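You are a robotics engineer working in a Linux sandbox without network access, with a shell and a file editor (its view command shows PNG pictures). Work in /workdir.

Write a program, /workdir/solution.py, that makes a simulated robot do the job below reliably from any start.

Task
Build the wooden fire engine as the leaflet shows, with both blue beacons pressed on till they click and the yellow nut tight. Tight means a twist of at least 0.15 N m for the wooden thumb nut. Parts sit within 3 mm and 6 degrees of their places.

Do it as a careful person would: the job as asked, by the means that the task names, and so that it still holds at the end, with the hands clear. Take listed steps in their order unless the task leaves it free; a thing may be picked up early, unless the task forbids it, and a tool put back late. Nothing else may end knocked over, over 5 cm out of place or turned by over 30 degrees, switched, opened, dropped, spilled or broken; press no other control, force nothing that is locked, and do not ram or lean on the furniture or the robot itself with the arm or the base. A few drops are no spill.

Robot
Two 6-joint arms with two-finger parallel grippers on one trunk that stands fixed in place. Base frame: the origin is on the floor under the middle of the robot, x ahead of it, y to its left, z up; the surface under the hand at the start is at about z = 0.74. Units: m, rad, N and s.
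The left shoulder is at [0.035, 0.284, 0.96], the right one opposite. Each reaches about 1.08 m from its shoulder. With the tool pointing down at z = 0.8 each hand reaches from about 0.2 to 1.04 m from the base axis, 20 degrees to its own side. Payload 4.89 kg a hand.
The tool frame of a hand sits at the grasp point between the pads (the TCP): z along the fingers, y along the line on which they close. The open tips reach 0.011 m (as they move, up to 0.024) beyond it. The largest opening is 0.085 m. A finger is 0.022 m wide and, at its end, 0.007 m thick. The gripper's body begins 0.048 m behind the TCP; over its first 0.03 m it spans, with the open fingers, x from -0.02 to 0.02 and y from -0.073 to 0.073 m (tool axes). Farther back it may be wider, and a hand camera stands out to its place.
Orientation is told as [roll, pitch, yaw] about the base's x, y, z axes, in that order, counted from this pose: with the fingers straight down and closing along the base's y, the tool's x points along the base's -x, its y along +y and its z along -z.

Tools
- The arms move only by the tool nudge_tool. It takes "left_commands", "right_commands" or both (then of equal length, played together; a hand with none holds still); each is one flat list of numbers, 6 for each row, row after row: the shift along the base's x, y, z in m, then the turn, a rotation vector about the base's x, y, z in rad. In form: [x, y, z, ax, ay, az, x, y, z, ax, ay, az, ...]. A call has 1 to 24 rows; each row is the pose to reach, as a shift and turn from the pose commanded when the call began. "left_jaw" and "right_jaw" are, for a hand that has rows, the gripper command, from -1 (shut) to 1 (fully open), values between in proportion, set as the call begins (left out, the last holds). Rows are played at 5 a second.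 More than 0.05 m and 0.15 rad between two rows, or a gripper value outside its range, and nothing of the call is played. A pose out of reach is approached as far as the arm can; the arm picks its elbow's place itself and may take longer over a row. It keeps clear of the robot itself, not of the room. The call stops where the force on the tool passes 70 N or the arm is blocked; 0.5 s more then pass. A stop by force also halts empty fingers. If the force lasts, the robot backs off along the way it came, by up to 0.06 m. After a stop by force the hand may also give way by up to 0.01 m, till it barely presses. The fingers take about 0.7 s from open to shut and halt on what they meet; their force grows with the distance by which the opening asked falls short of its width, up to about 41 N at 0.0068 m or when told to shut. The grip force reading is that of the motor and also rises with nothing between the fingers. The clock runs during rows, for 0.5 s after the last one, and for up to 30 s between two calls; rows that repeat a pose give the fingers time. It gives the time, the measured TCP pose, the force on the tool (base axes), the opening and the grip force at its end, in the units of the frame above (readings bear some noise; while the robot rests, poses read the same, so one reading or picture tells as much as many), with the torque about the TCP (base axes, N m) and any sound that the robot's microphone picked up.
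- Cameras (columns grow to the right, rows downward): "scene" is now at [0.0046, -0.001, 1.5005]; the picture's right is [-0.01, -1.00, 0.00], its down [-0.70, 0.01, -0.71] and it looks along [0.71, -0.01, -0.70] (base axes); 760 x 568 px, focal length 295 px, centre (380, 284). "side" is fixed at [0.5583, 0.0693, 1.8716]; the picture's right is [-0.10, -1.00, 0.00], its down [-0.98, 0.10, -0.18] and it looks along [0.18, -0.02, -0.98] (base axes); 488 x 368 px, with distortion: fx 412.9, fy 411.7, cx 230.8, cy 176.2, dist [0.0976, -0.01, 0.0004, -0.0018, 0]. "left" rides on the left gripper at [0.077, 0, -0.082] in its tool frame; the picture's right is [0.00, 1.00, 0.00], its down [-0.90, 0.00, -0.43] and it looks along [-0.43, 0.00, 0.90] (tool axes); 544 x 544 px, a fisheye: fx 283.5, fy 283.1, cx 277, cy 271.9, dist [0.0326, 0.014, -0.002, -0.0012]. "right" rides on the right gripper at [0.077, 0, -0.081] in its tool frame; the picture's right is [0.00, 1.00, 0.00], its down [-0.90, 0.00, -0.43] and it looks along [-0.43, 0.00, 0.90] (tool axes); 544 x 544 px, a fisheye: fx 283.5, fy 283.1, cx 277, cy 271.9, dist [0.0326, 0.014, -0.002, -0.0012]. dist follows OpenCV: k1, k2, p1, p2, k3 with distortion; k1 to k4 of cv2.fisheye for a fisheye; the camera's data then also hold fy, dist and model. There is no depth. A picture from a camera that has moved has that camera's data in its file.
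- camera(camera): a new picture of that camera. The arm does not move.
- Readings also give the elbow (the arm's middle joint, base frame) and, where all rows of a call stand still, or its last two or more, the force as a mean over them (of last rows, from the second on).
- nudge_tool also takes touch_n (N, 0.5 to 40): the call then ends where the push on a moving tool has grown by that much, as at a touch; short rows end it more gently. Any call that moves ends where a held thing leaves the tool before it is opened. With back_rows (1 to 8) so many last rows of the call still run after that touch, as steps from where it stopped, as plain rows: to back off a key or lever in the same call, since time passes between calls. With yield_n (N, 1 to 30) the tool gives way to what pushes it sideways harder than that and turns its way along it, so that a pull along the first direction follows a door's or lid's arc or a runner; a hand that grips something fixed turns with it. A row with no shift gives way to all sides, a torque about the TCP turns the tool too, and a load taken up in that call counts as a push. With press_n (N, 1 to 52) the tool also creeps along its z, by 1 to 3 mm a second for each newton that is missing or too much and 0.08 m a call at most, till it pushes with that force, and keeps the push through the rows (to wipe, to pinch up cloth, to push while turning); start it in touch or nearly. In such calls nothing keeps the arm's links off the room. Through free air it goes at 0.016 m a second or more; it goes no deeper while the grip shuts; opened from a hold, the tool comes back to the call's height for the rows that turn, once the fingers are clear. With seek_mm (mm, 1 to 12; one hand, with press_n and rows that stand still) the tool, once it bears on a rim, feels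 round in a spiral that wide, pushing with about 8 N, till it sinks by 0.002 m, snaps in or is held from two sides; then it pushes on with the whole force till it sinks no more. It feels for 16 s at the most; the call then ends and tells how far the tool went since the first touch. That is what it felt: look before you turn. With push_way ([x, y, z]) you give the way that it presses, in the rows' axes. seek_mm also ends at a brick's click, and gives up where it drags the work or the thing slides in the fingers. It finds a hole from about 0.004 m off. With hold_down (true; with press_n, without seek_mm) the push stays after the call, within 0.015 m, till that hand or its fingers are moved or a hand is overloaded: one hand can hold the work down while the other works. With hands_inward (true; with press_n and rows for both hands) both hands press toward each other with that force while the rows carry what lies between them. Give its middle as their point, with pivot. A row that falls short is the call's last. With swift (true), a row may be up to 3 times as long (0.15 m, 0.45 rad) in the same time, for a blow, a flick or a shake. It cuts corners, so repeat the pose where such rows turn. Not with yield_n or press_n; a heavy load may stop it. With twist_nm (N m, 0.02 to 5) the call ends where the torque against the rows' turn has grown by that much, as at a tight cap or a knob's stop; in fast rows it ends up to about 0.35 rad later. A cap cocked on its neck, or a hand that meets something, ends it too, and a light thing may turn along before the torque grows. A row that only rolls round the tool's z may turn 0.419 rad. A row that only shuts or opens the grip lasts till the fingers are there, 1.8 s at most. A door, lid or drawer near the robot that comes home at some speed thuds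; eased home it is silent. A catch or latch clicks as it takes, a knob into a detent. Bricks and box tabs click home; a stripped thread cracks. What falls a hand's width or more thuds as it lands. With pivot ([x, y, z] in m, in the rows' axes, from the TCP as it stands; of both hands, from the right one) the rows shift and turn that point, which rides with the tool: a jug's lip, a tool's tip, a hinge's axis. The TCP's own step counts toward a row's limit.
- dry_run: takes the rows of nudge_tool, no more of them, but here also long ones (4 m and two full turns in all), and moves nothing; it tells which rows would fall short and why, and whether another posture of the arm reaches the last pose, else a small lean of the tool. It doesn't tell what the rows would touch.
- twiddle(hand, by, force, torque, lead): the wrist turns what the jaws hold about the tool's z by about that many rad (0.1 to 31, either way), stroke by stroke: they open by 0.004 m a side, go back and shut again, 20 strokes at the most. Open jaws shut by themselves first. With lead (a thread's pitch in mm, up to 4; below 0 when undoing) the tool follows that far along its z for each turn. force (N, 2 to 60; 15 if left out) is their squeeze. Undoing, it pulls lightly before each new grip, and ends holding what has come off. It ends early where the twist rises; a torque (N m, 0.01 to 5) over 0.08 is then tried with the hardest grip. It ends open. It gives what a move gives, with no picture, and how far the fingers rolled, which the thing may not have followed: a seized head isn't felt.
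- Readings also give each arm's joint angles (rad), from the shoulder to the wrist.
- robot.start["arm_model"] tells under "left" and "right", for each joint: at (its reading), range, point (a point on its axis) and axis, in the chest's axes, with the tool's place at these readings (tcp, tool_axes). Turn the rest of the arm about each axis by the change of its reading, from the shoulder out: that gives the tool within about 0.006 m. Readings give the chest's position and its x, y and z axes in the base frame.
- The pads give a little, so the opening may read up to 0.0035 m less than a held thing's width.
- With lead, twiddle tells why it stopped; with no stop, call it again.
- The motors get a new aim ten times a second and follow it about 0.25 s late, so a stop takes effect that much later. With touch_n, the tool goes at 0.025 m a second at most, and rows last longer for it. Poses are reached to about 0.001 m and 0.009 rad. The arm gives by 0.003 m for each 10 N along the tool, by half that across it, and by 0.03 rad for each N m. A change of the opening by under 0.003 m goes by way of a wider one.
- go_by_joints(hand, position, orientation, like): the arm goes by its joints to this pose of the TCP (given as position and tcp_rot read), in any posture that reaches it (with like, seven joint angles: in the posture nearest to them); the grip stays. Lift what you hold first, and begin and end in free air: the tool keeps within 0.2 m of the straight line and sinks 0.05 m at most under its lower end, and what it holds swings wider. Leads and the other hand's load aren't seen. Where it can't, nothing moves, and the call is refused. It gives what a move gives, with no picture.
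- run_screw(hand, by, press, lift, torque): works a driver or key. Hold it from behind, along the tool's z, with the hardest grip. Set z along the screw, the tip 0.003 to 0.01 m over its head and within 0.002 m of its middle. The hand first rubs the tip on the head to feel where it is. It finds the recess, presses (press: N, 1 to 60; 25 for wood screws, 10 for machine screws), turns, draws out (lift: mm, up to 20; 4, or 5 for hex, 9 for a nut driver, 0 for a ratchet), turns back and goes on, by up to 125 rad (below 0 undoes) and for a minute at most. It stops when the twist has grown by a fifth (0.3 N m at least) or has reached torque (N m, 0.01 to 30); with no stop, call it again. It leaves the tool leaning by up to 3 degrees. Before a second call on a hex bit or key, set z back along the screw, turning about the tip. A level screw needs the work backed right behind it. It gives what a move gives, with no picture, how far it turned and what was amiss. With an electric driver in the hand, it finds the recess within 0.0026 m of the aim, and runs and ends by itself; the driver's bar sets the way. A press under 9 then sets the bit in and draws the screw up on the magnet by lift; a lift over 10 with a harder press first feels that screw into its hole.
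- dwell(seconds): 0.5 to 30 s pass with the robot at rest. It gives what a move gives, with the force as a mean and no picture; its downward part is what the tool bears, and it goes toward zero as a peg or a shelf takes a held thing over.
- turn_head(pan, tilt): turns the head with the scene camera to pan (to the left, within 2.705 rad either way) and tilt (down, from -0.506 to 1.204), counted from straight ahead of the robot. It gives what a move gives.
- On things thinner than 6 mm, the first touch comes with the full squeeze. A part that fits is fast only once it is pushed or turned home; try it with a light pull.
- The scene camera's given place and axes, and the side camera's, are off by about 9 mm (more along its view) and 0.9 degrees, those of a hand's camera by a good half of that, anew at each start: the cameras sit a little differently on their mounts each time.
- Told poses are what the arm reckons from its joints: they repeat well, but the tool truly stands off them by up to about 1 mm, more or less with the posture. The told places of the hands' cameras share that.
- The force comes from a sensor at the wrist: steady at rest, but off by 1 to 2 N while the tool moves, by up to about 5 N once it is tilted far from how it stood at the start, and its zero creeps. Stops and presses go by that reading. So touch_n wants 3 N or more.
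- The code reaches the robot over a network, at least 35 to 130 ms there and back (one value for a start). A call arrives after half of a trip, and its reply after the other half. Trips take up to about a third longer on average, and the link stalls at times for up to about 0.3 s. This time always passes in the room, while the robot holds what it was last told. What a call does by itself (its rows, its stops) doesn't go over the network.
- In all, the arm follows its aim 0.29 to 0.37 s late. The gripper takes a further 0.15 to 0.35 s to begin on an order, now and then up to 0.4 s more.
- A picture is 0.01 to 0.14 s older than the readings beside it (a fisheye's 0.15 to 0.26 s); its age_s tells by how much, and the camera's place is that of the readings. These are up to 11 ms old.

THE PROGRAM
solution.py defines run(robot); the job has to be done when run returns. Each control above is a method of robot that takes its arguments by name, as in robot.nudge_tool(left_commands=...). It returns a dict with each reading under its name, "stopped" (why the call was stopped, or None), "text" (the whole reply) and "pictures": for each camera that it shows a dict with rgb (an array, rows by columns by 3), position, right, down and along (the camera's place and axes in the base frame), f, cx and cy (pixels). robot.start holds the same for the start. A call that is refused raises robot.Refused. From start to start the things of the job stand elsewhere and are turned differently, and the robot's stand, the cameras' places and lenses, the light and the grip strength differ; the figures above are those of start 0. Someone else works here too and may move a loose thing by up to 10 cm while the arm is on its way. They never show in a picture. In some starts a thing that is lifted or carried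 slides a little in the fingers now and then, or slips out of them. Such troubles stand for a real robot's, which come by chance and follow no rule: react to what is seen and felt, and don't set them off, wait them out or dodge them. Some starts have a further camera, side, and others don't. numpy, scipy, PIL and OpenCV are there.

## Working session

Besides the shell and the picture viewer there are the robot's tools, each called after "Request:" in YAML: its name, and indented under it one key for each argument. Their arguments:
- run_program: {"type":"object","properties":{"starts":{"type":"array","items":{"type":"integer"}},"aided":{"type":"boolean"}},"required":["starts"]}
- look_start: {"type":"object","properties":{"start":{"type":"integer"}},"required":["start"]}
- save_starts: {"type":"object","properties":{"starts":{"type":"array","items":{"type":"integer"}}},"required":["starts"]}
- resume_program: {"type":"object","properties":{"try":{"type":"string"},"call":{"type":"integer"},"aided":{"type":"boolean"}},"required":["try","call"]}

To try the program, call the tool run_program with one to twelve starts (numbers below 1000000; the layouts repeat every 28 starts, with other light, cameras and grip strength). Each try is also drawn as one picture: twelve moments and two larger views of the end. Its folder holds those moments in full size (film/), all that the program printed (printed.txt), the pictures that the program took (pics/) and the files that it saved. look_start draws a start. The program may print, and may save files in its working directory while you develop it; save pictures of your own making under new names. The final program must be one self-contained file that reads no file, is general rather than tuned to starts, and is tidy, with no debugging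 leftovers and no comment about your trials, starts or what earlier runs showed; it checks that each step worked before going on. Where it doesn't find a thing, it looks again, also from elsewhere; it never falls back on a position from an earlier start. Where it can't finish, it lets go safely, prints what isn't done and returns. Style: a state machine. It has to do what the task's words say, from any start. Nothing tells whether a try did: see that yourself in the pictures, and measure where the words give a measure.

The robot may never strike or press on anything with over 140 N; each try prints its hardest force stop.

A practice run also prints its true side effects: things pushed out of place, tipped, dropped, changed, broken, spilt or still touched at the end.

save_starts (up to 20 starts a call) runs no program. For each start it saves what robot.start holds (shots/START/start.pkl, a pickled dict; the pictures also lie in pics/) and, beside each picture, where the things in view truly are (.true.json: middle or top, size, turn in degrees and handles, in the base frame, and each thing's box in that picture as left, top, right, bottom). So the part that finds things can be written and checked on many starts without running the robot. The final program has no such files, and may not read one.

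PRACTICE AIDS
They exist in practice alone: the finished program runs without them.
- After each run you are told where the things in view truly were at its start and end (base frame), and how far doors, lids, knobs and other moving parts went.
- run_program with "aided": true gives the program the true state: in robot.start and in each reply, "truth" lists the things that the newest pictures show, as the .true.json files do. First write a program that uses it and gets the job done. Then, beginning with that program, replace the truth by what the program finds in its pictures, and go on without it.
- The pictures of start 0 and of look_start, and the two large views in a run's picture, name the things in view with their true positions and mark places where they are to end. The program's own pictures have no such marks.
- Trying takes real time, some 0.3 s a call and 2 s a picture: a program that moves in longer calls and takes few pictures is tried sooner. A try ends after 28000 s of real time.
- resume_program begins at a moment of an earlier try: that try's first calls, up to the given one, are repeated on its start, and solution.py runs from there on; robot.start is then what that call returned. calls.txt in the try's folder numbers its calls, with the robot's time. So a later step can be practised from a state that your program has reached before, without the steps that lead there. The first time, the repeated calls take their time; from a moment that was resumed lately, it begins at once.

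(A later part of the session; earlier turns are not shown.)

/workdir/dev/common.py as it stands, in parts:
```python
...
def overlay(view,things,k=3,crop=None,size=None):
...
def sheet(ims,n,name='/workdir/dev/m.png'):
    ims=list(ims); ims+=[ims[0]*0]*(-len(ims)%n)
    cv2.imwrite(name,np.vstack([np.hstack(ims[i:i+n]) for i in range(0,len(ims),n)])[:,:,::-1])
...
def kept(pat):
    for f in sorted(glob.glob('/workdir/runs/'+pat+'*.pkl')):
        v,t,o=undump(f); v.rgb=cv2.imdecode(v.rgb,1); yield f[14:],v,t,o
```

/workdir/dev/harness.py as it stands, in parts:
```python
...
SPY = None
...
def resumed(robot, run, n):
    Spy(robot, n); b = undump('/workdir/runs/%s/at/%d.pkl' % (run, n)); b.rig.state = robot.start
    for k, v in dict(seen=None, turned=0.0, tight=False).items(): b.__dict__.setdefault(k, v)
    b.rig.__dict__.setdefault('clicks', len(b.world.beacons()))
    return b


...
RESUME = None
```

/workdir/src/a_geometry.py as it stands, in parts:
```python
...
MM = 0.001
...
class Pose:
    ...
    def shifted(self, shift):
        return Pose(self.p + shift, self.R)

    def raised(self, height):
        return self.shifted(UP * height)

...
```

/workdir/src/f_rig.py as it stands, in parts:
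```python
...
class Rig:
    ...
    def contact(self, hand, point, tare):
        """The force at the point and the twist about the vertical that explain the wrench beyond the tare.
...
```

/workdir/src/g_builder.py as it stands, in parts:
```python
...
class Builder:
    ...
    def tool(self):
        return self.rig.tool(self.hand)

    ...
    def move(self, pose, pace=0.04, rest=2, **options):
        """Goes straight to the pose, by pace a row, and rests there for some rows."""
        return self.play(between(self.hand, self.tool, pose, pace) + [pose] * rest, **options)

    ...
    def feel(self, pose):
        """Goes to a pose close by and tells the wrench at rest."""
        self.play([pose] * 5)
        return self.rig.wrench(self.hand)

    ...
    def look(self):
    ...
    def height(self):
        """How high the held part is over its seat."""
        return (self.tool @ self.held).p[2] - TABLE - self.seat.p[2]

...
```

```bash
cd /workdir; ./lg 021_start145 13 | sed -n 76,100p | cut -c1-260; ./lg 021_start145 5 | grep -E "track|JOB|missing" | cut -c1-200; ls runs/021_start145/views | tail -12;  ls runs/021_start145/views | grep beacon; cat dev/ov.py dev/show.py; grep -h "left the tool" runs/02*/log.txt | cut -c1-150
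```

```text
#496 1068.0 r rows5 [0.8629 -0.1792 0.8833] [0.0 0.082 0.003] M [0.26 -0.9 2.4] w 0.0277 21.8 
 h 8.7 [-0.07 0. 1.07] 0.02
#497 1069.8 r rows5 [0.8632 -0.1791 0.8835] [0.0 0.082 0.003] M [0.07 -1.03 5.13] w 0.0277 21.8 
 h 8.9 [-0.09 0.03 3.79] 0.02
== RELEASE step 13
#498 1072.1 r rows4 {'right_jaw': -0.153} [0.8632 -0.1791 0.8836] [0.0 0.082 0.003] M [-0.02 -0.44 1.1] w 0.0361 0.0 
#499 1073.3 r rows2 [0.8634 -0.1789 0.9048] [0.0 0.082 0.003] F [0.2 -0.4 0.1] w 0.0361 0.0 
#500 1075.0 r rows5 [0.8634 -0.1791 0.9347] [0.0 0.082 0.003] M [0.1 -1.02 0.62] w 0.0361 0.0 
== CHECK step 13
#501 camera right
[('fire engine chassis' [0.865 -0.119 0.808] -90.0 0 [0.756 0.861]) ('wooden thumb nut' [0.86 -0.177 0.863] 33.0 144 [0.844 0.881])]
 track engine after 12 steps [0.75 0.7 ] [0.18 0.2 -0.29 -0.7 0.45 -1.64]
 on seat nut [0.71 -0.07 0.37 0.08 0.9 -11.86] [0.16 0.59]
#502 1081.0 r rows24 [0.8711 -0.1733 0.9297] [0.0 -0.004 -2.358] M [0.28 -1.13 0.7] w 0.0361 0.0 
#503 camera right
#504 1085.5 r rows18 [0.858 -0.1732 0.9295] [0.002 0.001 -0.787] M [0.47 -0.58 0.44] w 0.0361 0.1 
#505 camera right
#506 1090.0 r rows18 [0.8591 -0.1862 0.9311] [0.004 0.0 0.784] M [0.45 -0.73 0.83] w 0.0361 0.1 
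#507 camera right
#508 1094.5 r rows18 [0.8706 -0.1868 0.9296] [0.0 -0.002 2.356] M [0.46 -1.12 0.71] w 0.0361 0.1 
#509 camera right
 track engine after 12 steps [0.71 0.66] [-0.1 -0.39 0.16 1.37 -1.83 0.61]
 on seat nut [0.57 0.26 -0.43 -0.91 -3.65 3.9 ] [0.19 0.73]
SETBACK the nut isn't on its seat
== SEARCH step 13
JOB beacon right seat cost 0.4 lean/cant [10. 0.] tool [0. 2.43 28.27] open 0.034 slide [0. 0. 0.] goal [0.88 -0.03 0.85]
 track nut [0.82 0.77] [-0.62 1.04 -0.04 0.01 -0.01 8.85]
 track beacon [0.77 0.72] [-0.34 0.71 -0.01 -0.01 -0.01 0. ]
 track ladder [0.9 0.85] [0.24 -1.62 -0.68 -0.5 0.02 -0.36]
 track beacon [0. -0.05] [-2.53 -1.35 0. 0. -0. -0. ]
 track beacon [0.92 0.87] [0.23 -1.05 -0.4 -0.01 -0.01 0. ]
 track ladder rest [0.78 0.73] [0.84 -0.22 -0.18 0.01 -0.03 -2.49]
 track nut [0.84 0.79] [0.85 -0.84 -0.26 -0.02 0.01 3.37]
 track engine after 4 steps [0.84 0.79] [0.79 -1.01 0.24 0.37 -0.05 -0.77]
missing [] [('engine after 4 steps' array([865.38 -126.28 740.15]) -90) ('leaflet' array([1042.94 -125.  740. ]) 5) ('carton' array([1189.94 347.  740. ]) 178) ('deck board' array([943.69 -389.39 740.
JOB beacon right seat cost 0.4 lean/cant [10. 0.] tool [0. 2.43 28.27] open 0.034 slide [0. 0. 0.] goal [0.88 -0.03 0.85]
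 track beacon [0.82 0.77] [-0.72 1.01 0.23 0. 0. -0. ]
 track engine after 4 steps [0.78 0.73] [-0.93 1.3 -0.14 -0.42 0.84 -0.55]
 track engine after 4 steps [0.77 0.72] [0.46 0.22 0.01 0.08 -0.65 1.96]
421_hover_ladder.pkl
427_lookout_ladder.pkl
429_entry_ladder.pkl
454_built_ladder.pkl
458_hover_nut.pkl
478_hover_nut.pkl
484_lookout_nut.pkl
486_entry_nut.pkl
501_built_nut.pkl
549_built_nut.pkl
599_built_nut.pkl
649_built_nut.pkl
168_hover_beacon.pkl
188_hover_beacon.pkl
194_lookout_beacon.pkl
196_entry_beacon.pkl
214_built_beacon.pkl
219_hover_beacon.pkl
225_lookout_beacon.pkl
227_entry_beacon.pkl
245_built_beacon.pkl
from common import *
ims=[]; n=int(sys.argv[2])
for pat in sys.argv[3:]:
    for f,v,t,o in list(kept(pat))[:n]:
        v.fingers=gripper_solids(.2); im=overlay(v,[t]+o,5,(t.middle,float(sys.argv[1])),450); im=(255*(im/255)**.7).astype(np.uint8); cv2.putText(im,f,(5,20),0,0.5,(255,255,0),1); ims.append(im)
sheet(ims[:8],4)
import sys,cv2,numpy as np,glob,re
d=glob.glob('/workdir/runs/'+sys.argv[1])[0]; ims=[]
calls=re.findall(r'#(\d+) camera',open(d+'/log.txt').read())
files=sorted((f for f in glob.glob(d+'/pics/*.png') if '/000_' not in f),key=lambda f:int(f.split('/')[-1].split('_')[0]))
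F=dict(zip(calls,files[-len(calls):]))
crop=len(sys.argv)>3
for n in sys.argv[2].split(','):
    im=cv2.imread(F[n])
    if crop: im=cv2.resize(im[170:490,115:435],(544,544),interpolation=cv2.INTER_CUBIC)
    cv2.putText(im,n,(5,25),0,0.9,(0,255,0),2); ims.append(im)
k=min(3,len(ims)); ims+=[ims[0]*0]*(-len(ims)%k)
cv2.imwrite('/workdir/dev/m.png',np.vstack([np.hstack(ims[i:i+k]) for i in range(0,len(ims),k)]))
#201 461.1 l rows12  [0.8156, 0.0519, 0.8735] [-0.005, 0.174, -3.067] F [-0.5, 2.2, -1.9] T [-0.26, -0.09, -0.05] w 0.0 17.8 stopped in row 9 (left ha
#463 993.6 r rows24  [0.7208, 0.0914, 0.8355] [-0.239, -0.216, 1.413] F [0.6, -0.6, 0.1] T [0.07, 0.08, 0.04] w 0.0 17.7 stopped in row 23 (right hand
#364 778.0 l rows14  [0.8817, 0.0397, 0.9062] [0.0, 0.173, 1.569] M [-0.09, 1.7, 2.87] T [0.04, 0.06, -0.03] w 0.0 22.9 stopped in row 13 (left hand):
#415 897.5 r rows5 {'right_jaw': -1.0} [0.9557, -0.0572, 0.772] [0.195, 0.428, -1.272] M [0.25, 2.87, -0.06] T [-0.31, 0.11, 0.09] w 0.0065 29.9 stopp
#52 135.8 l rows23  [0.8682, 0.0643, 0.8457] [0.009, -0.236, -0.564] F [0.0, -0.3, -0.2] T [0.06, -0.02, 0.0] w 0.0 34.1 stopped in row 8 (left hand):
#140 348.4 l rows17  [0.86, 0.0226, 0.8612] [-0.005, -0.41, -0.641] F [0.5, 0.3, -1.6] T [-0.06, -0.02, -0.04] w 0.0 33.9 stopped in row 11 (left hand
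#122 288.8 l rows14  [0.8184, 0.2453, 0.8668] [-0.004, 0.146, 2.056] F [-0.8, 0.3, 0.4] T [-0.01, -0.11, 0.01] w 0.0 33.1 stopped in row 9 (left hand)
#140 338.1 l rows17  [0.783, 0.1586, 0.8905] [0.002, 0.166, -1.33] F [-0.6, 0.5, -0.4] T [-0.03, -0.06, 0.01] w 0.0 33.3 stopped in row 12 (left hand)
#247 563.5 l rows24  [0.9781, 0.2614, 0.8748] [-0.422, -0.298, 0.901] F [-0.8, -1.1, -2.0] T [0.21, -0.31, 0.09] w 0.0 32.7 stopped in row 21 (left ha
```

```bash
cd /workdir/dev; export OMP_NUM_THREADS=1; python ov.py 0.04 1 021_start145/views/458 021_start145/views/478 021_start145/views/484 021_start145/views/486 021_start145/views/501 021_start145/views/168 021_start145/views/188 021_start157/views/*entry_nut
```

```text
/workdir/src/a_geometry.py:189: RuntimeWarning: invalid value encountered in sqrt
  return np.sqrt(0.05715 ** 2 - (width / 2 - 0.0054) ** 2) - 0.0325
```

View /workdir/dev/m.png

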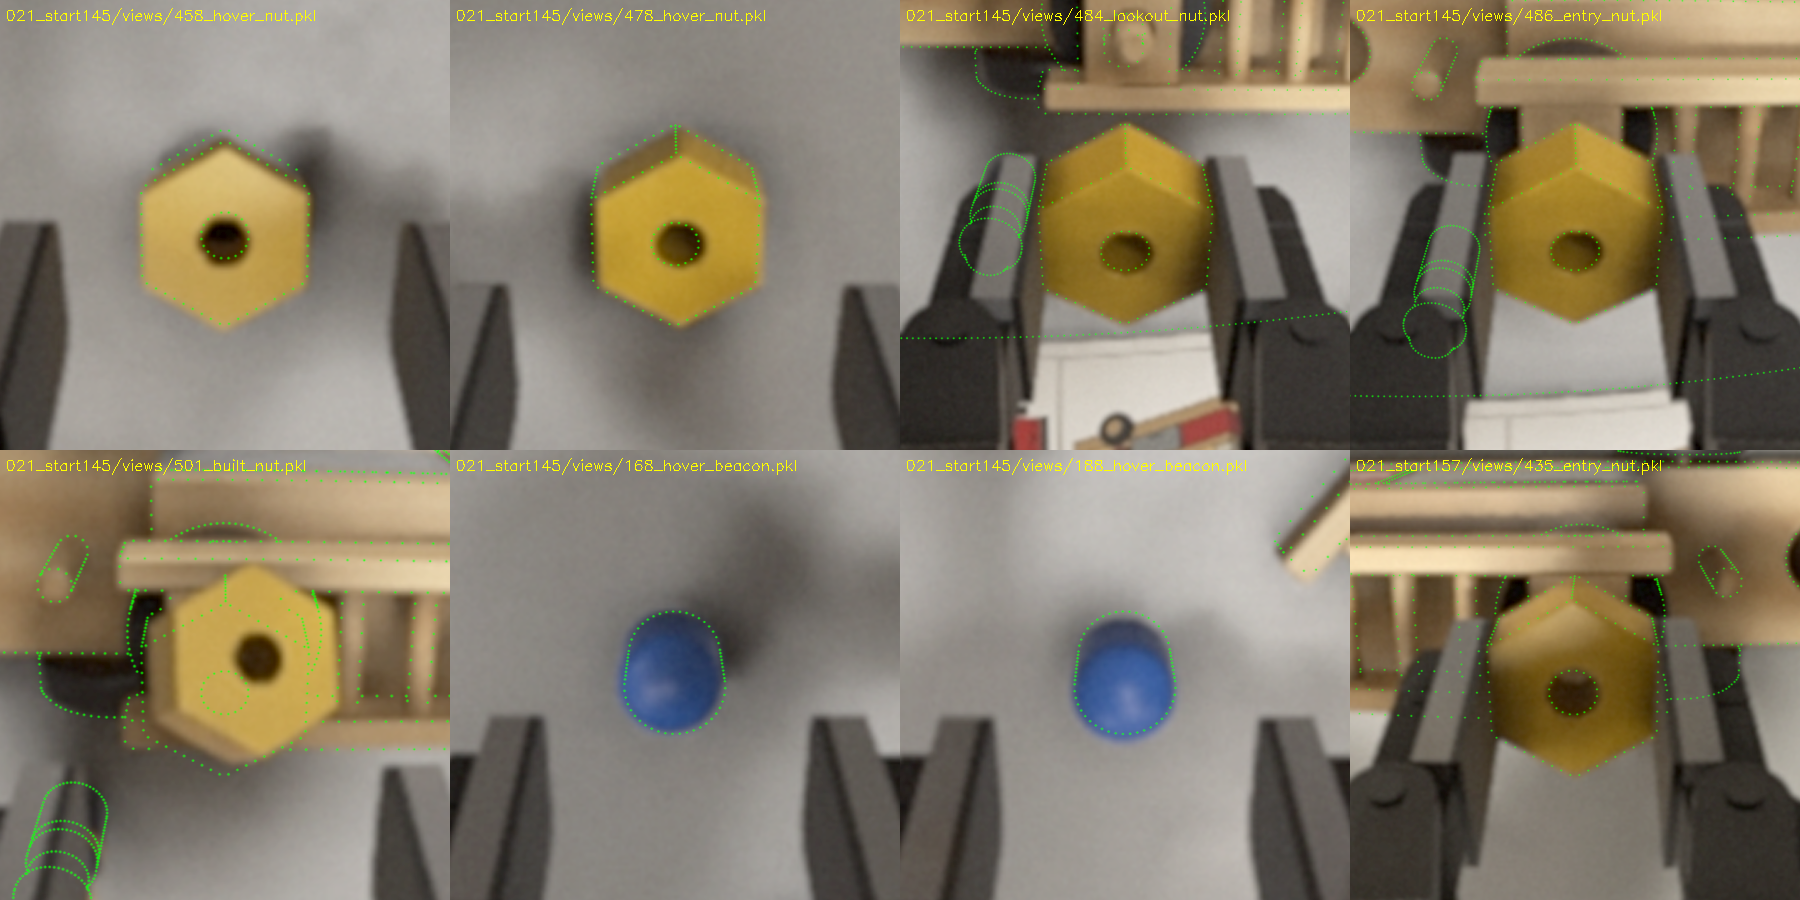

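```bash
cd /workdir; grep truly runs/021_start145/log.txt | cut -c1-70 | awk 'NR%2==0' | tr '\n' ';' | sed 's/ \+/ /g'; echo; for r in 151 153 154 156 157; do ./lg 021_start$r 13 | grep -E "truly|in hand" | head -2 | tr '\n' ';'; echo; done
cat > dev/x1.py <<'E'
def run(robot):
    b = resumed(robot, *RESUME)
    home = b.tool
    for dx, dy in [(2,1),(1,0),(3,1),(2,0),(1,1),(2,2),(0,0)]:
        p = home.shifted(np.array([dx,dy,0])*MM)
        b.move(p); tare = b.feel(p)
        for k in range(12):
            b.feel(b.tool.raised(-MM))
            push, tw = b.rig.contact(b.hand, (b.tool@b.held).p, tare)
            if push[2] > 2.5: break
        b.rig.look(b.hand)
        print(dx, dy, 'h %.1f' % (b.height()*1000), push, [(x['centre'], x['foot_top_z']) for x in SPY.truth if 'nut' in x['name'] or 'ring' in x['name']])
        b.move(p)
E
./mk 021_start145 489 dev/x1.py
```

```text
 truly [ 0.3 -0.1 0.2] -> [ 0.3 -0.1 0.2] tilt 0 0.2; truly [ 0.2 0.6 -0.1] -> [ 0.4 0.5 -0.1] tilt 1 0.2; truly [ 0.4 0.3 -0.1] -> [ 0.5 0.3 -0.1] tilt 0 0.2; truly [-0.1 0.4 0.2] -> [-0.2 0.4 0.2] tilt 0 0.2; truly [ 1.3 -0.4 1. ] -> [ 1.3 -0.3 1. ] tilt 1 0.0; truly [ 0.1 0.8 -0.2] -> [ 0.3 1. -0.2] tilt 0 0.1; truly [-0.1 0.2 -0.2] -> [-0.1 0.2 -0.2] tilt 0 0.1; truly [ 0. -0.2 0.3] -> [ 0. -0.2 0.2] tilt 0 0.2; truly [ 0.5 -0. -0.6] -> [ 0.5 -0.1 -0.6] tilt 0 0.1; truly [-0.1 -0.4 -0.1] -> [-0.1 -0.4 -0.1] tilt 0 0.2; truly [ 0.3 -0.6 0.2] -> [ 0.5 -0.6 0.2] tilt 0 0.4; truly [ 0.1 -0. -1.1] -> [ 0.2 -0.1 -1.1] tilt 0 0.1; truly [-1.5 -0.9 1.8] -> [-1.9 -0.9 1.8] tilt 179 0.0;
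 in hand [0.52 0.49 0.45 0.2 0.23 0.22 0.17] [-0.27 0.04 -0.16 -0. 0.01 0. ]; truly [-0.2 0.2 0.2] -> [0.1 0.1 0.2] tilt 1 0.5;
 in hand [0.6 0.57 0.57 0.38 0.11 0.26 0.25] [-0.21 0.04 -0.07 -0.01 0.28 -0. ]; truly [0.2 0.2 -0.3] -> [0.4 0.2 -0.3] tilt 0 0.3;
 in hand [0.69 0.67 0.66 0.6 0.5 0.3 0.23] [-0.19 0.38 -0.13 0.01 0.06 0.02]; truly [-0.3 0. 0.2] -> [0. 0.4 0.2] tilt 0 0.1;
 in hand [0.66 0.64 0.64 0.1 0.06 0.26 0.26] [-0.14 0.12 -0.03 -0. 0.23 0.01]; truly [0.8 0.2 -0.5] -> [1. 0.3 -0.5] tilt 0 0.0;
 in hand [0.59 0.55 0.54 0.06 0.05 0.21 0.21] [-0.05 0.2 -0.01 0.02 -0.07 -0.01]; truly [0.4 -0.7 1.3] -> [0.5 -0.5 1.3] tilt 0 0.3;
```

Request:
resume_program:
  try: "021_start145"
  call: 489
  aided: true

```text
start 145: the program ran to its end; ended at 1234 s after 112 calls; force stops 0; side effects: fe nut is still touched; picture: runs/022_start145/film.png
truly, at the start (base frame, m): fire engine chassis middle [0.865, -0.12, 0.808], turned -90.0 degrees; cab block middle [0.901, 0.107, 0.753], turned 28.0 degrees; cab wall middle [0.838, 0.238, 0.759], turned 74.0 degrees; cab roof middle [0.663, 0.154, 0.745], turned 22.0 degrees; firefighter figure middle [1.007, 0.194, 0.77], turned 100.0 degrees; firefighter figure middle [0.961, -0.226, 0.77], turned -160.0 degrees; water tank block middle [0.656, -0.116, 0.758], turned 8.0 degrees; locker block middle [0.737, -0.204, 0.758], turned 74.0 degrees; deck board middle [0.944, -0.389, 0.745], turned 5.0 degrees; ladder rest middle [1.039, 0.267, 0.747], turned -20.0 degrees; turntable ring middle [0.651, -0.32, 0.747], turned 169.0 degrees; toy ladder middle [0.769, -0.033, 0.746], turned 95.0 degrees; hose reel middle [0.744, -0.358, 0.753], turned 55.0 degrees; blue beacon middle [0.811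, 0.14, 0.75], turned 23.0 degrees; blue beacon middle [0.785, 0.073, 0.75], turned -60.0 degrees; wooden thumb nut middle [0.756, 0.258, 0.748], turned -14.0 degrees
truly, at the end (base frame, m): fire engine chassis middle [0.863, -0.118, 0.808], turned -91.0 degrees; cab block middle [0.865, -0.011, 0.789], turned -91.0 degrees; cab wall middle [0.864, -0.031, 0.821], turned 89.0 degrees; cab roof middle [0.865, -0.02, 0.845], turned -91.0 degrees; firefighter figure middle [0.864, 0.005, 0.806], turned 40.0 degrees; firefighter figure middle [0.961, -0.226, 0.77], turned -160.0 degrees; water tank block middle [0.864, -0.094, 0.794], turned -91.0 degrees; locker block middle [0.863, -0.161, 0.794], turned 89.0 degrees; deck board middle [0.863, -0.127, 0.817], turned 89.0 degrees; ladder rest middle [0.864, -0.076, 0.829], turned -90.0 degrees; turntable ring middle [0.863, -0.18, 0.829], turned 167.0 degrees; toy ladder middle [0.863, -0.128, 0.842], turned 89.0 degrees; hose reel middle [0.744, -0.358, 0.753], turned 55.0 degrees; blue beacon middle [0.848, -0.031, 0.862], turned 3.0 degrees; blue beacon middle [0.88, -0.031, 0.862], turned -17.0 degrees; wooden thumb nut middle [0.862, -0.18, 0.872], turned 30.0 degrees
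2 1 h 2.5 [-0.09 -0.1  -0.33] [([0.865, -0.179, 0.829], [0.822, 0.836]), ([0.865, -0.179, 0.86], [0.852, 0.869])]
1 0 h 2.5 [0.15 0.05 0.48] [([0.865, -0.18, 0.829], [0.822, 0.836]), ([0.864, -0.18, 0.861], [0.852, 0.869])]
3 1 h 1.9 [-0.15 -0.03  0.37] [([0.865, -0.179, 0.829], [0.822, 0.836]), ([0.865, -0.179, 0.86], [0.852, 0.868])]
2 0 h 2.5 [-0.01 -0.07  0.75] [([0.865, -0.179, 0.829], [0.822, 0.836]), ([0.865, -0.179, 0.86], [0.852, 0.869])]
1 1 h 2.1 [ 0.13 -0.14  0.21] [([0.865, -0.18, 0.829], [0.822, 0.836]), ([0.864, -0.179, 0.86], [0.852, 0.868])]
2 2 h 3.1 [0.07 0.13 0.03] [([0.864, -0.178, 0.829], [0.822, 0.836]), ([0.864, -0.178, 0.861], [0.853, 0.869])]
0 0 h 2.0 [ 0.05 -0.03  0.37] [([0.864, -0.18, 0.829], [0.822, 0.836]), ([0.863, -0.18, 0.86], [0.852, 0.868])]
```

```bash
cd /workdir/dev; export OMP_NUM_THREADS=1; python - <<'E'
from common import *
ims=[]
for f,v,t,o in kept('021_start157/views/*final'):
    im=overlay(v,[],4,(t.middle,.17),700); ims.append((255*(im/255)**.8).astype(np.uint8))
print(len(ims))
sheet(ims[:6],3)
E
```

```text
6
```

View /workdir/dev/m.png

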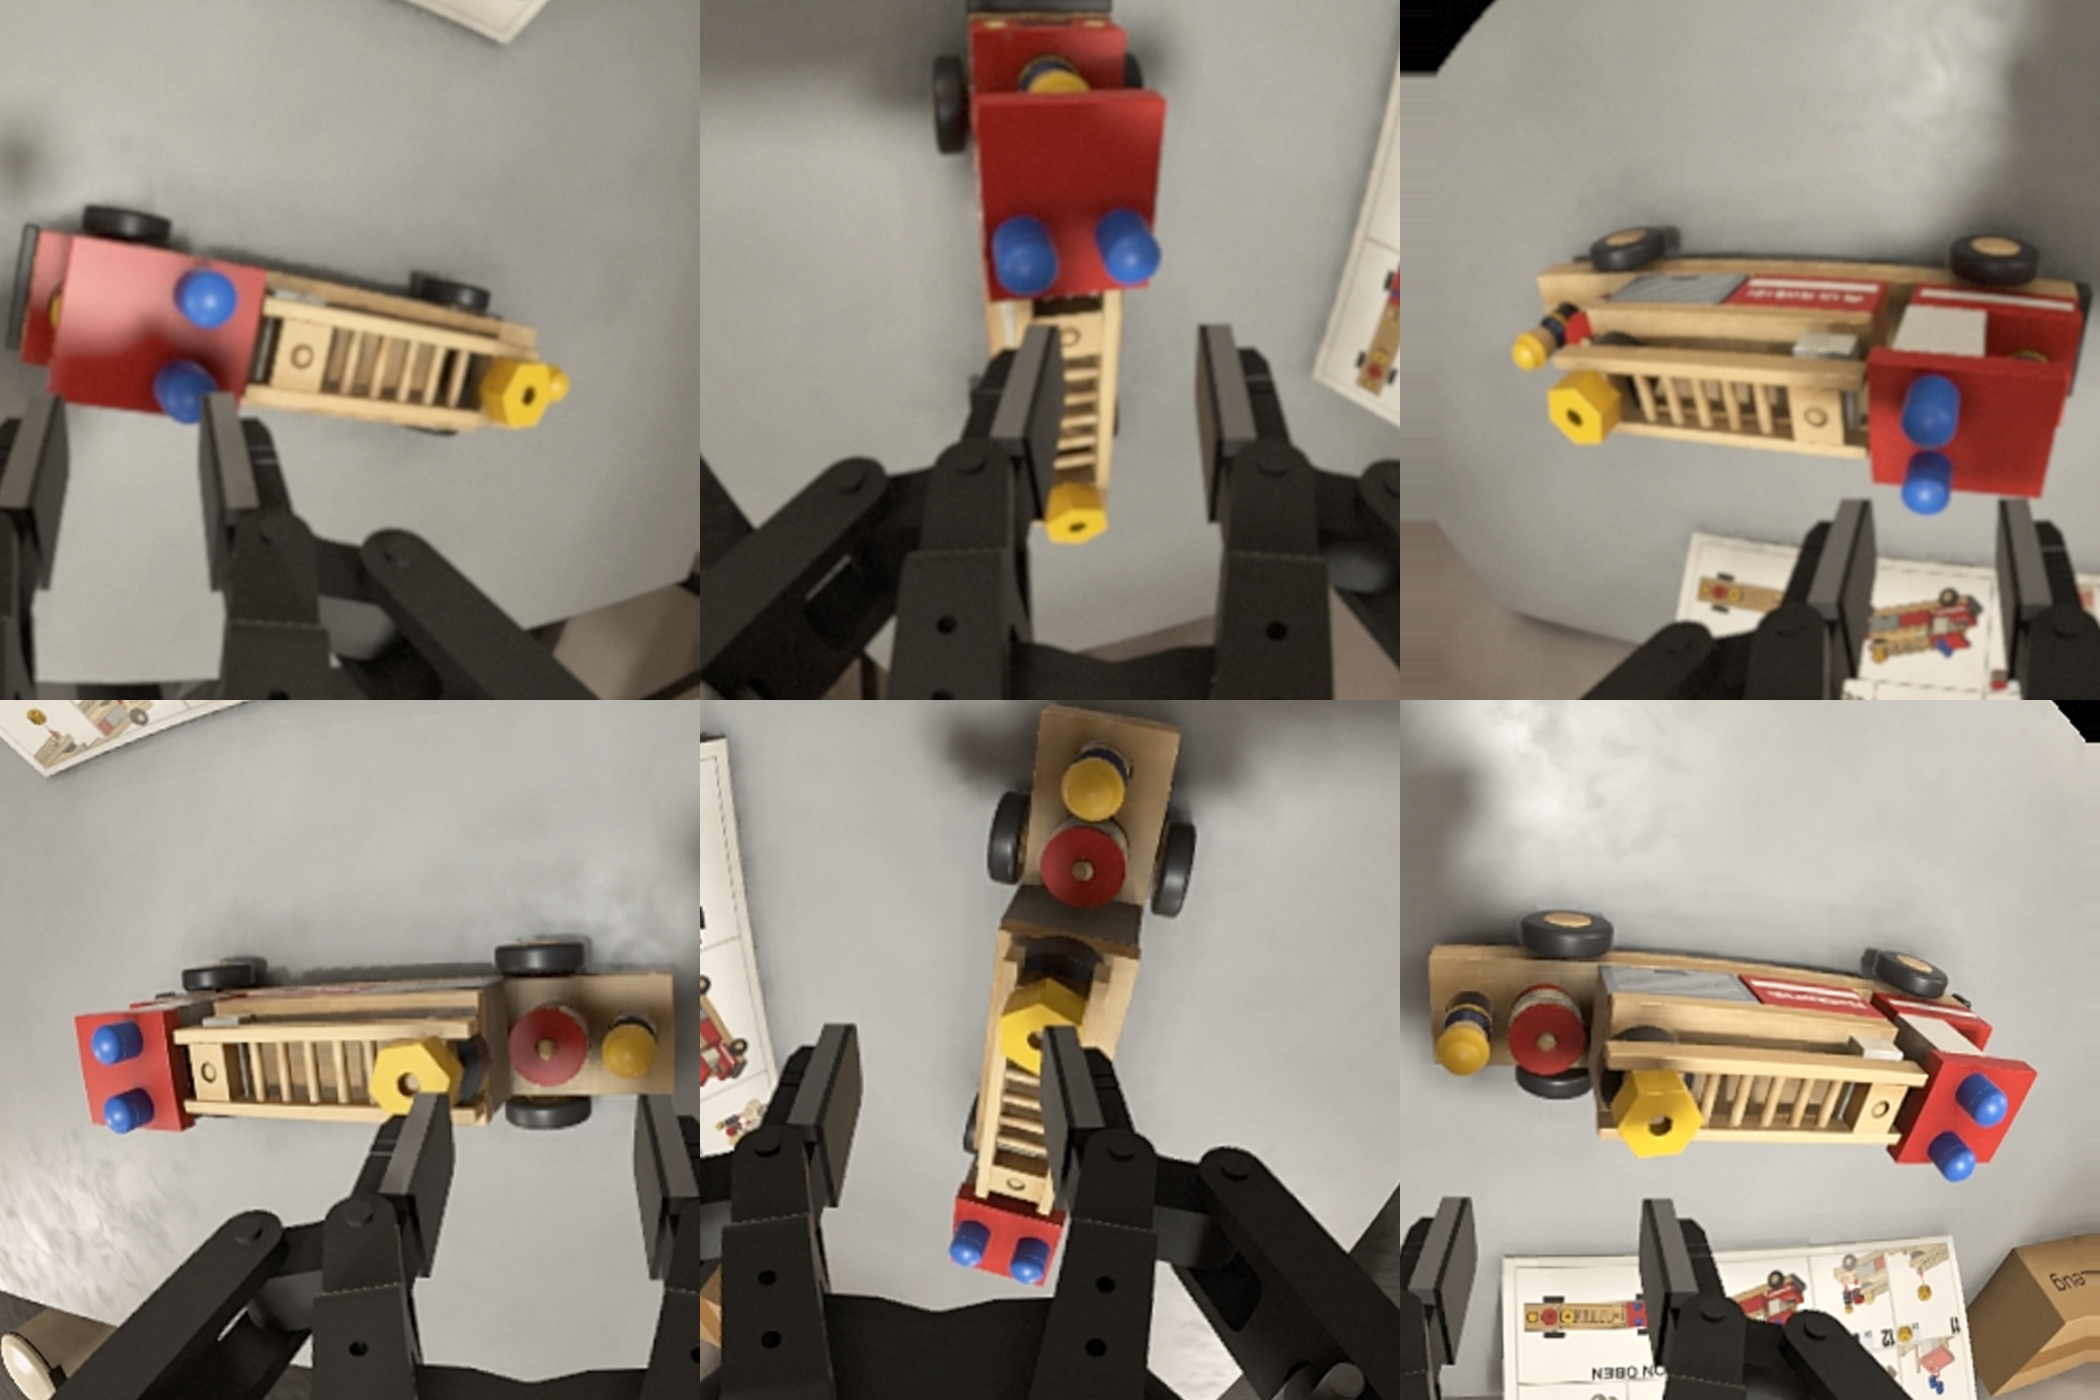

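```bash
cd /workdir; for r in 151 153 154 156 157; do echo "--- $r"; grep -E "notch|== SCREW" runs/021_start$r/log.txt | tail -24 | sed -E 's/ +/ /g; s/notch ([0-9]+) \[.* ([-0-9.]+) ?\]/\1:\2N/; s/== SCREW.*/|/' | tr '\n' ';'; echo; done; grep -h "^JOB" runs/02[01]*/log.txt | grep spot | sed -E 's/ +/ /g' | cut -d' ' -f2-12 | awk '{print}' | grep -vE "\[ ?-?[0-9.]+ +-?0\. ?\]" | cut -c1-90; ./lg 021_start149 11 | grep -E "^missing|JOB|left the" | sed -E "s/.*(\('turntable ring'[^)]*\)).*/\1/" | cut -c1-160
```

```text
--- 151
 96:-0.26N 0.060; 97:1.66N -0.008; 98:5.95N 0.000; 99:5.47N 0.069; 100:8.58N 0.020;|; 48:0.74N 0.021; 96:2.88N 0.012; 100:2.13N -0.019;|; 48:-0.4N 0.029; 96:-0.51N -0.000; 100:-0.42N 0.019;|; 8:0.29N -0.040; 9:0.N 0.060; 10:0.07N 0.039; 11:-0.06N 0.080; 12:2.31N 0.129; 13:3.69N 0.140; 14:3.77N 0.150; 15:3.53N 0.180; 16:3.57N 0.231; 17:3.69N 0.301;
--- 153
 48:0.8N 0.010; 96:2.58N 0.020; 100:2.65N 0.031;|; 48:2.95N 0.010; 96:2.91N 0.000; 100:4.66N 0.020;|; 2:-0.01N 0.039; 3:-0.17N 0.001; 4:0.08N -0.001; 6:-0.25N -0.051; 7:-0.48N 0.059; 8:-0.06N 0.049; 9:-0.12N 0.090; 10:2.2N 0.109; 11:3.55N 0.090; 12:3.86N 0.150; 13:3.58N 0.159; 14:3.42N 0.190; 15:3.56N 0.230;|; 2:0.22N 0.259; 3:4.04N 0.260;
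--- 154
 48:-0.36N 0.001; 96:-1.3N 0.010; 100:-2.14N -0.017;|; 48:2.48N -0.008; 96:-0.09N 0.001; 100:-0.16N 0.002;|; 48:1.99N 0.039; 96:2.63N -0.010; 100:2.65N 0.020;|; 48:2.74N -0.021; 96:2.96N 0.019; 100:3.15N 0.029;|; 10:0.05N 0.088; 11:2.39N -0.002; 12:2.27N 0.098; 13:3.92N 0.158; 14:4.12N 0.168; 15:3.91N 0.168; 16:4.08N 0.239; 17:3.76N 0.229;
--- 156
 48:2.79N 0.020; 96:2.99N -0.012; 100:2.56N 0.009;|; 48:-0.01N -0.011; 96:-0.58N -0.001; 100:-0.54N -0.001;|; 4:-0.22N -0.019; 5:0.18N -0.040; 6:0.07N 0.050; 7:0.34N 0.031; 8:-0.28N -0.040; 9:0.2N 0.080; 10:4.48N 0.050; 11:2.28N 0.090; 12:3.61N -0.059; 13:3.85N 0.132; 14:3.85N 0.111; 15:3.62N 0.190; 16:3.7N 0.200;|; 2:0.39N 0.280; 3:2.44N 0.259;
--- 157
 48:1.91N -0.000; 96:5.13N 0.023; 100:8.52N 0.045;|; 48:2.6N 0.043; 96:2.85N -0.018; 100:5.85N 0.010;|; 48:-0.41N -0.030; 96:-3.01N -0.019; 100:-2.24N 0.010;|; 8:0.16N 0.040; 9:0.21N 0.039; 10:0.02N 0.009; 12:-0.13N -0.080; 13:0.32N 0.060; 14:-0.31N 0.080; 15:2.32N 0.130; 16:3.82N 0.120; 17:4.08N 0.150; 18:3.34N 0.190; 19:3.85N 0.209; 20:3.49N 0.240;
cab wall left spot cost 1.0 lean/cant [39.53 -8.04] tool [-1.76
ladder left spot cost 2.0 lean/cant [39.99 0.01] tool [-67.13 0.
turntable ring left spot cost 2.6 lean/cant [19.8 8. ] tool
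cab block left spot cost 1.1 lean/cant [34.91 4. ] tool
beacon left spot cost 1.6 lean/cant [-29.92 -4. ] tool [-21.12
beacon left spot cost 1.6 lean/cant [-29.92 -4. ] tool [-21.12
ladder right spot cost 3.3 lean/cant [ 4.91 -10.01] tool [39.42
ladder right spot cost 3.3 lean/cant [24.59 10. ] tool [-32.09
beacon left spot cost 1.9 lean/cant [50. -0.01] tool [ 0.
turntable ring left spot cost 2.9 lean/cant [ 9.98 -4. ]
nut left spot cost 1.3 lean/cant [19.69 10. ] tool [
deck board right spot cost 6.8 lean/cant [34.89 -4. ] tool
ladder right spot cost 1.3 lean/cant [19.84 7. ] tool [-12.29
cab block left spot cost 0.8 lean/cant [-15.01 0.01] tool [
cab wall left spot cost 0.9 lean/cant [-25.01 0.01] tool [
ladder rest right spot cost 3.0 lean/cant [4.99 4. ] tool
turntable ring right spot cost 3.0 lean/cant [24.8 -7. ] tool
cab roof left spot cost 1.5 lean/cant [45. 0.01] tool [15.65
JOB turntable ring left seat cost 0.1 lean/cant [10. 0.] tool [0. 2.05 26.77] open 0.054 slide [0. 0. 0.] goal [0.87 0.02 0.82]
#364 778.0 l rows14 [0.8817 0.0397 0.9062] [0.0 0.173 1.569] M [-0.09 1.7 2.87] w 0.0 22.9 stopped in row 13 (left hand): the held thing left the tool; the comm
('turntable ring' array([750.57 43.71 739.78])
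JOB turntable ring left seat cost 0.1 lean/cant [10. -0.] tool [0. 2.05 26.77] open 0.054 slide [0. 0. 0.] goal [0.87 0.02 0.82]
```

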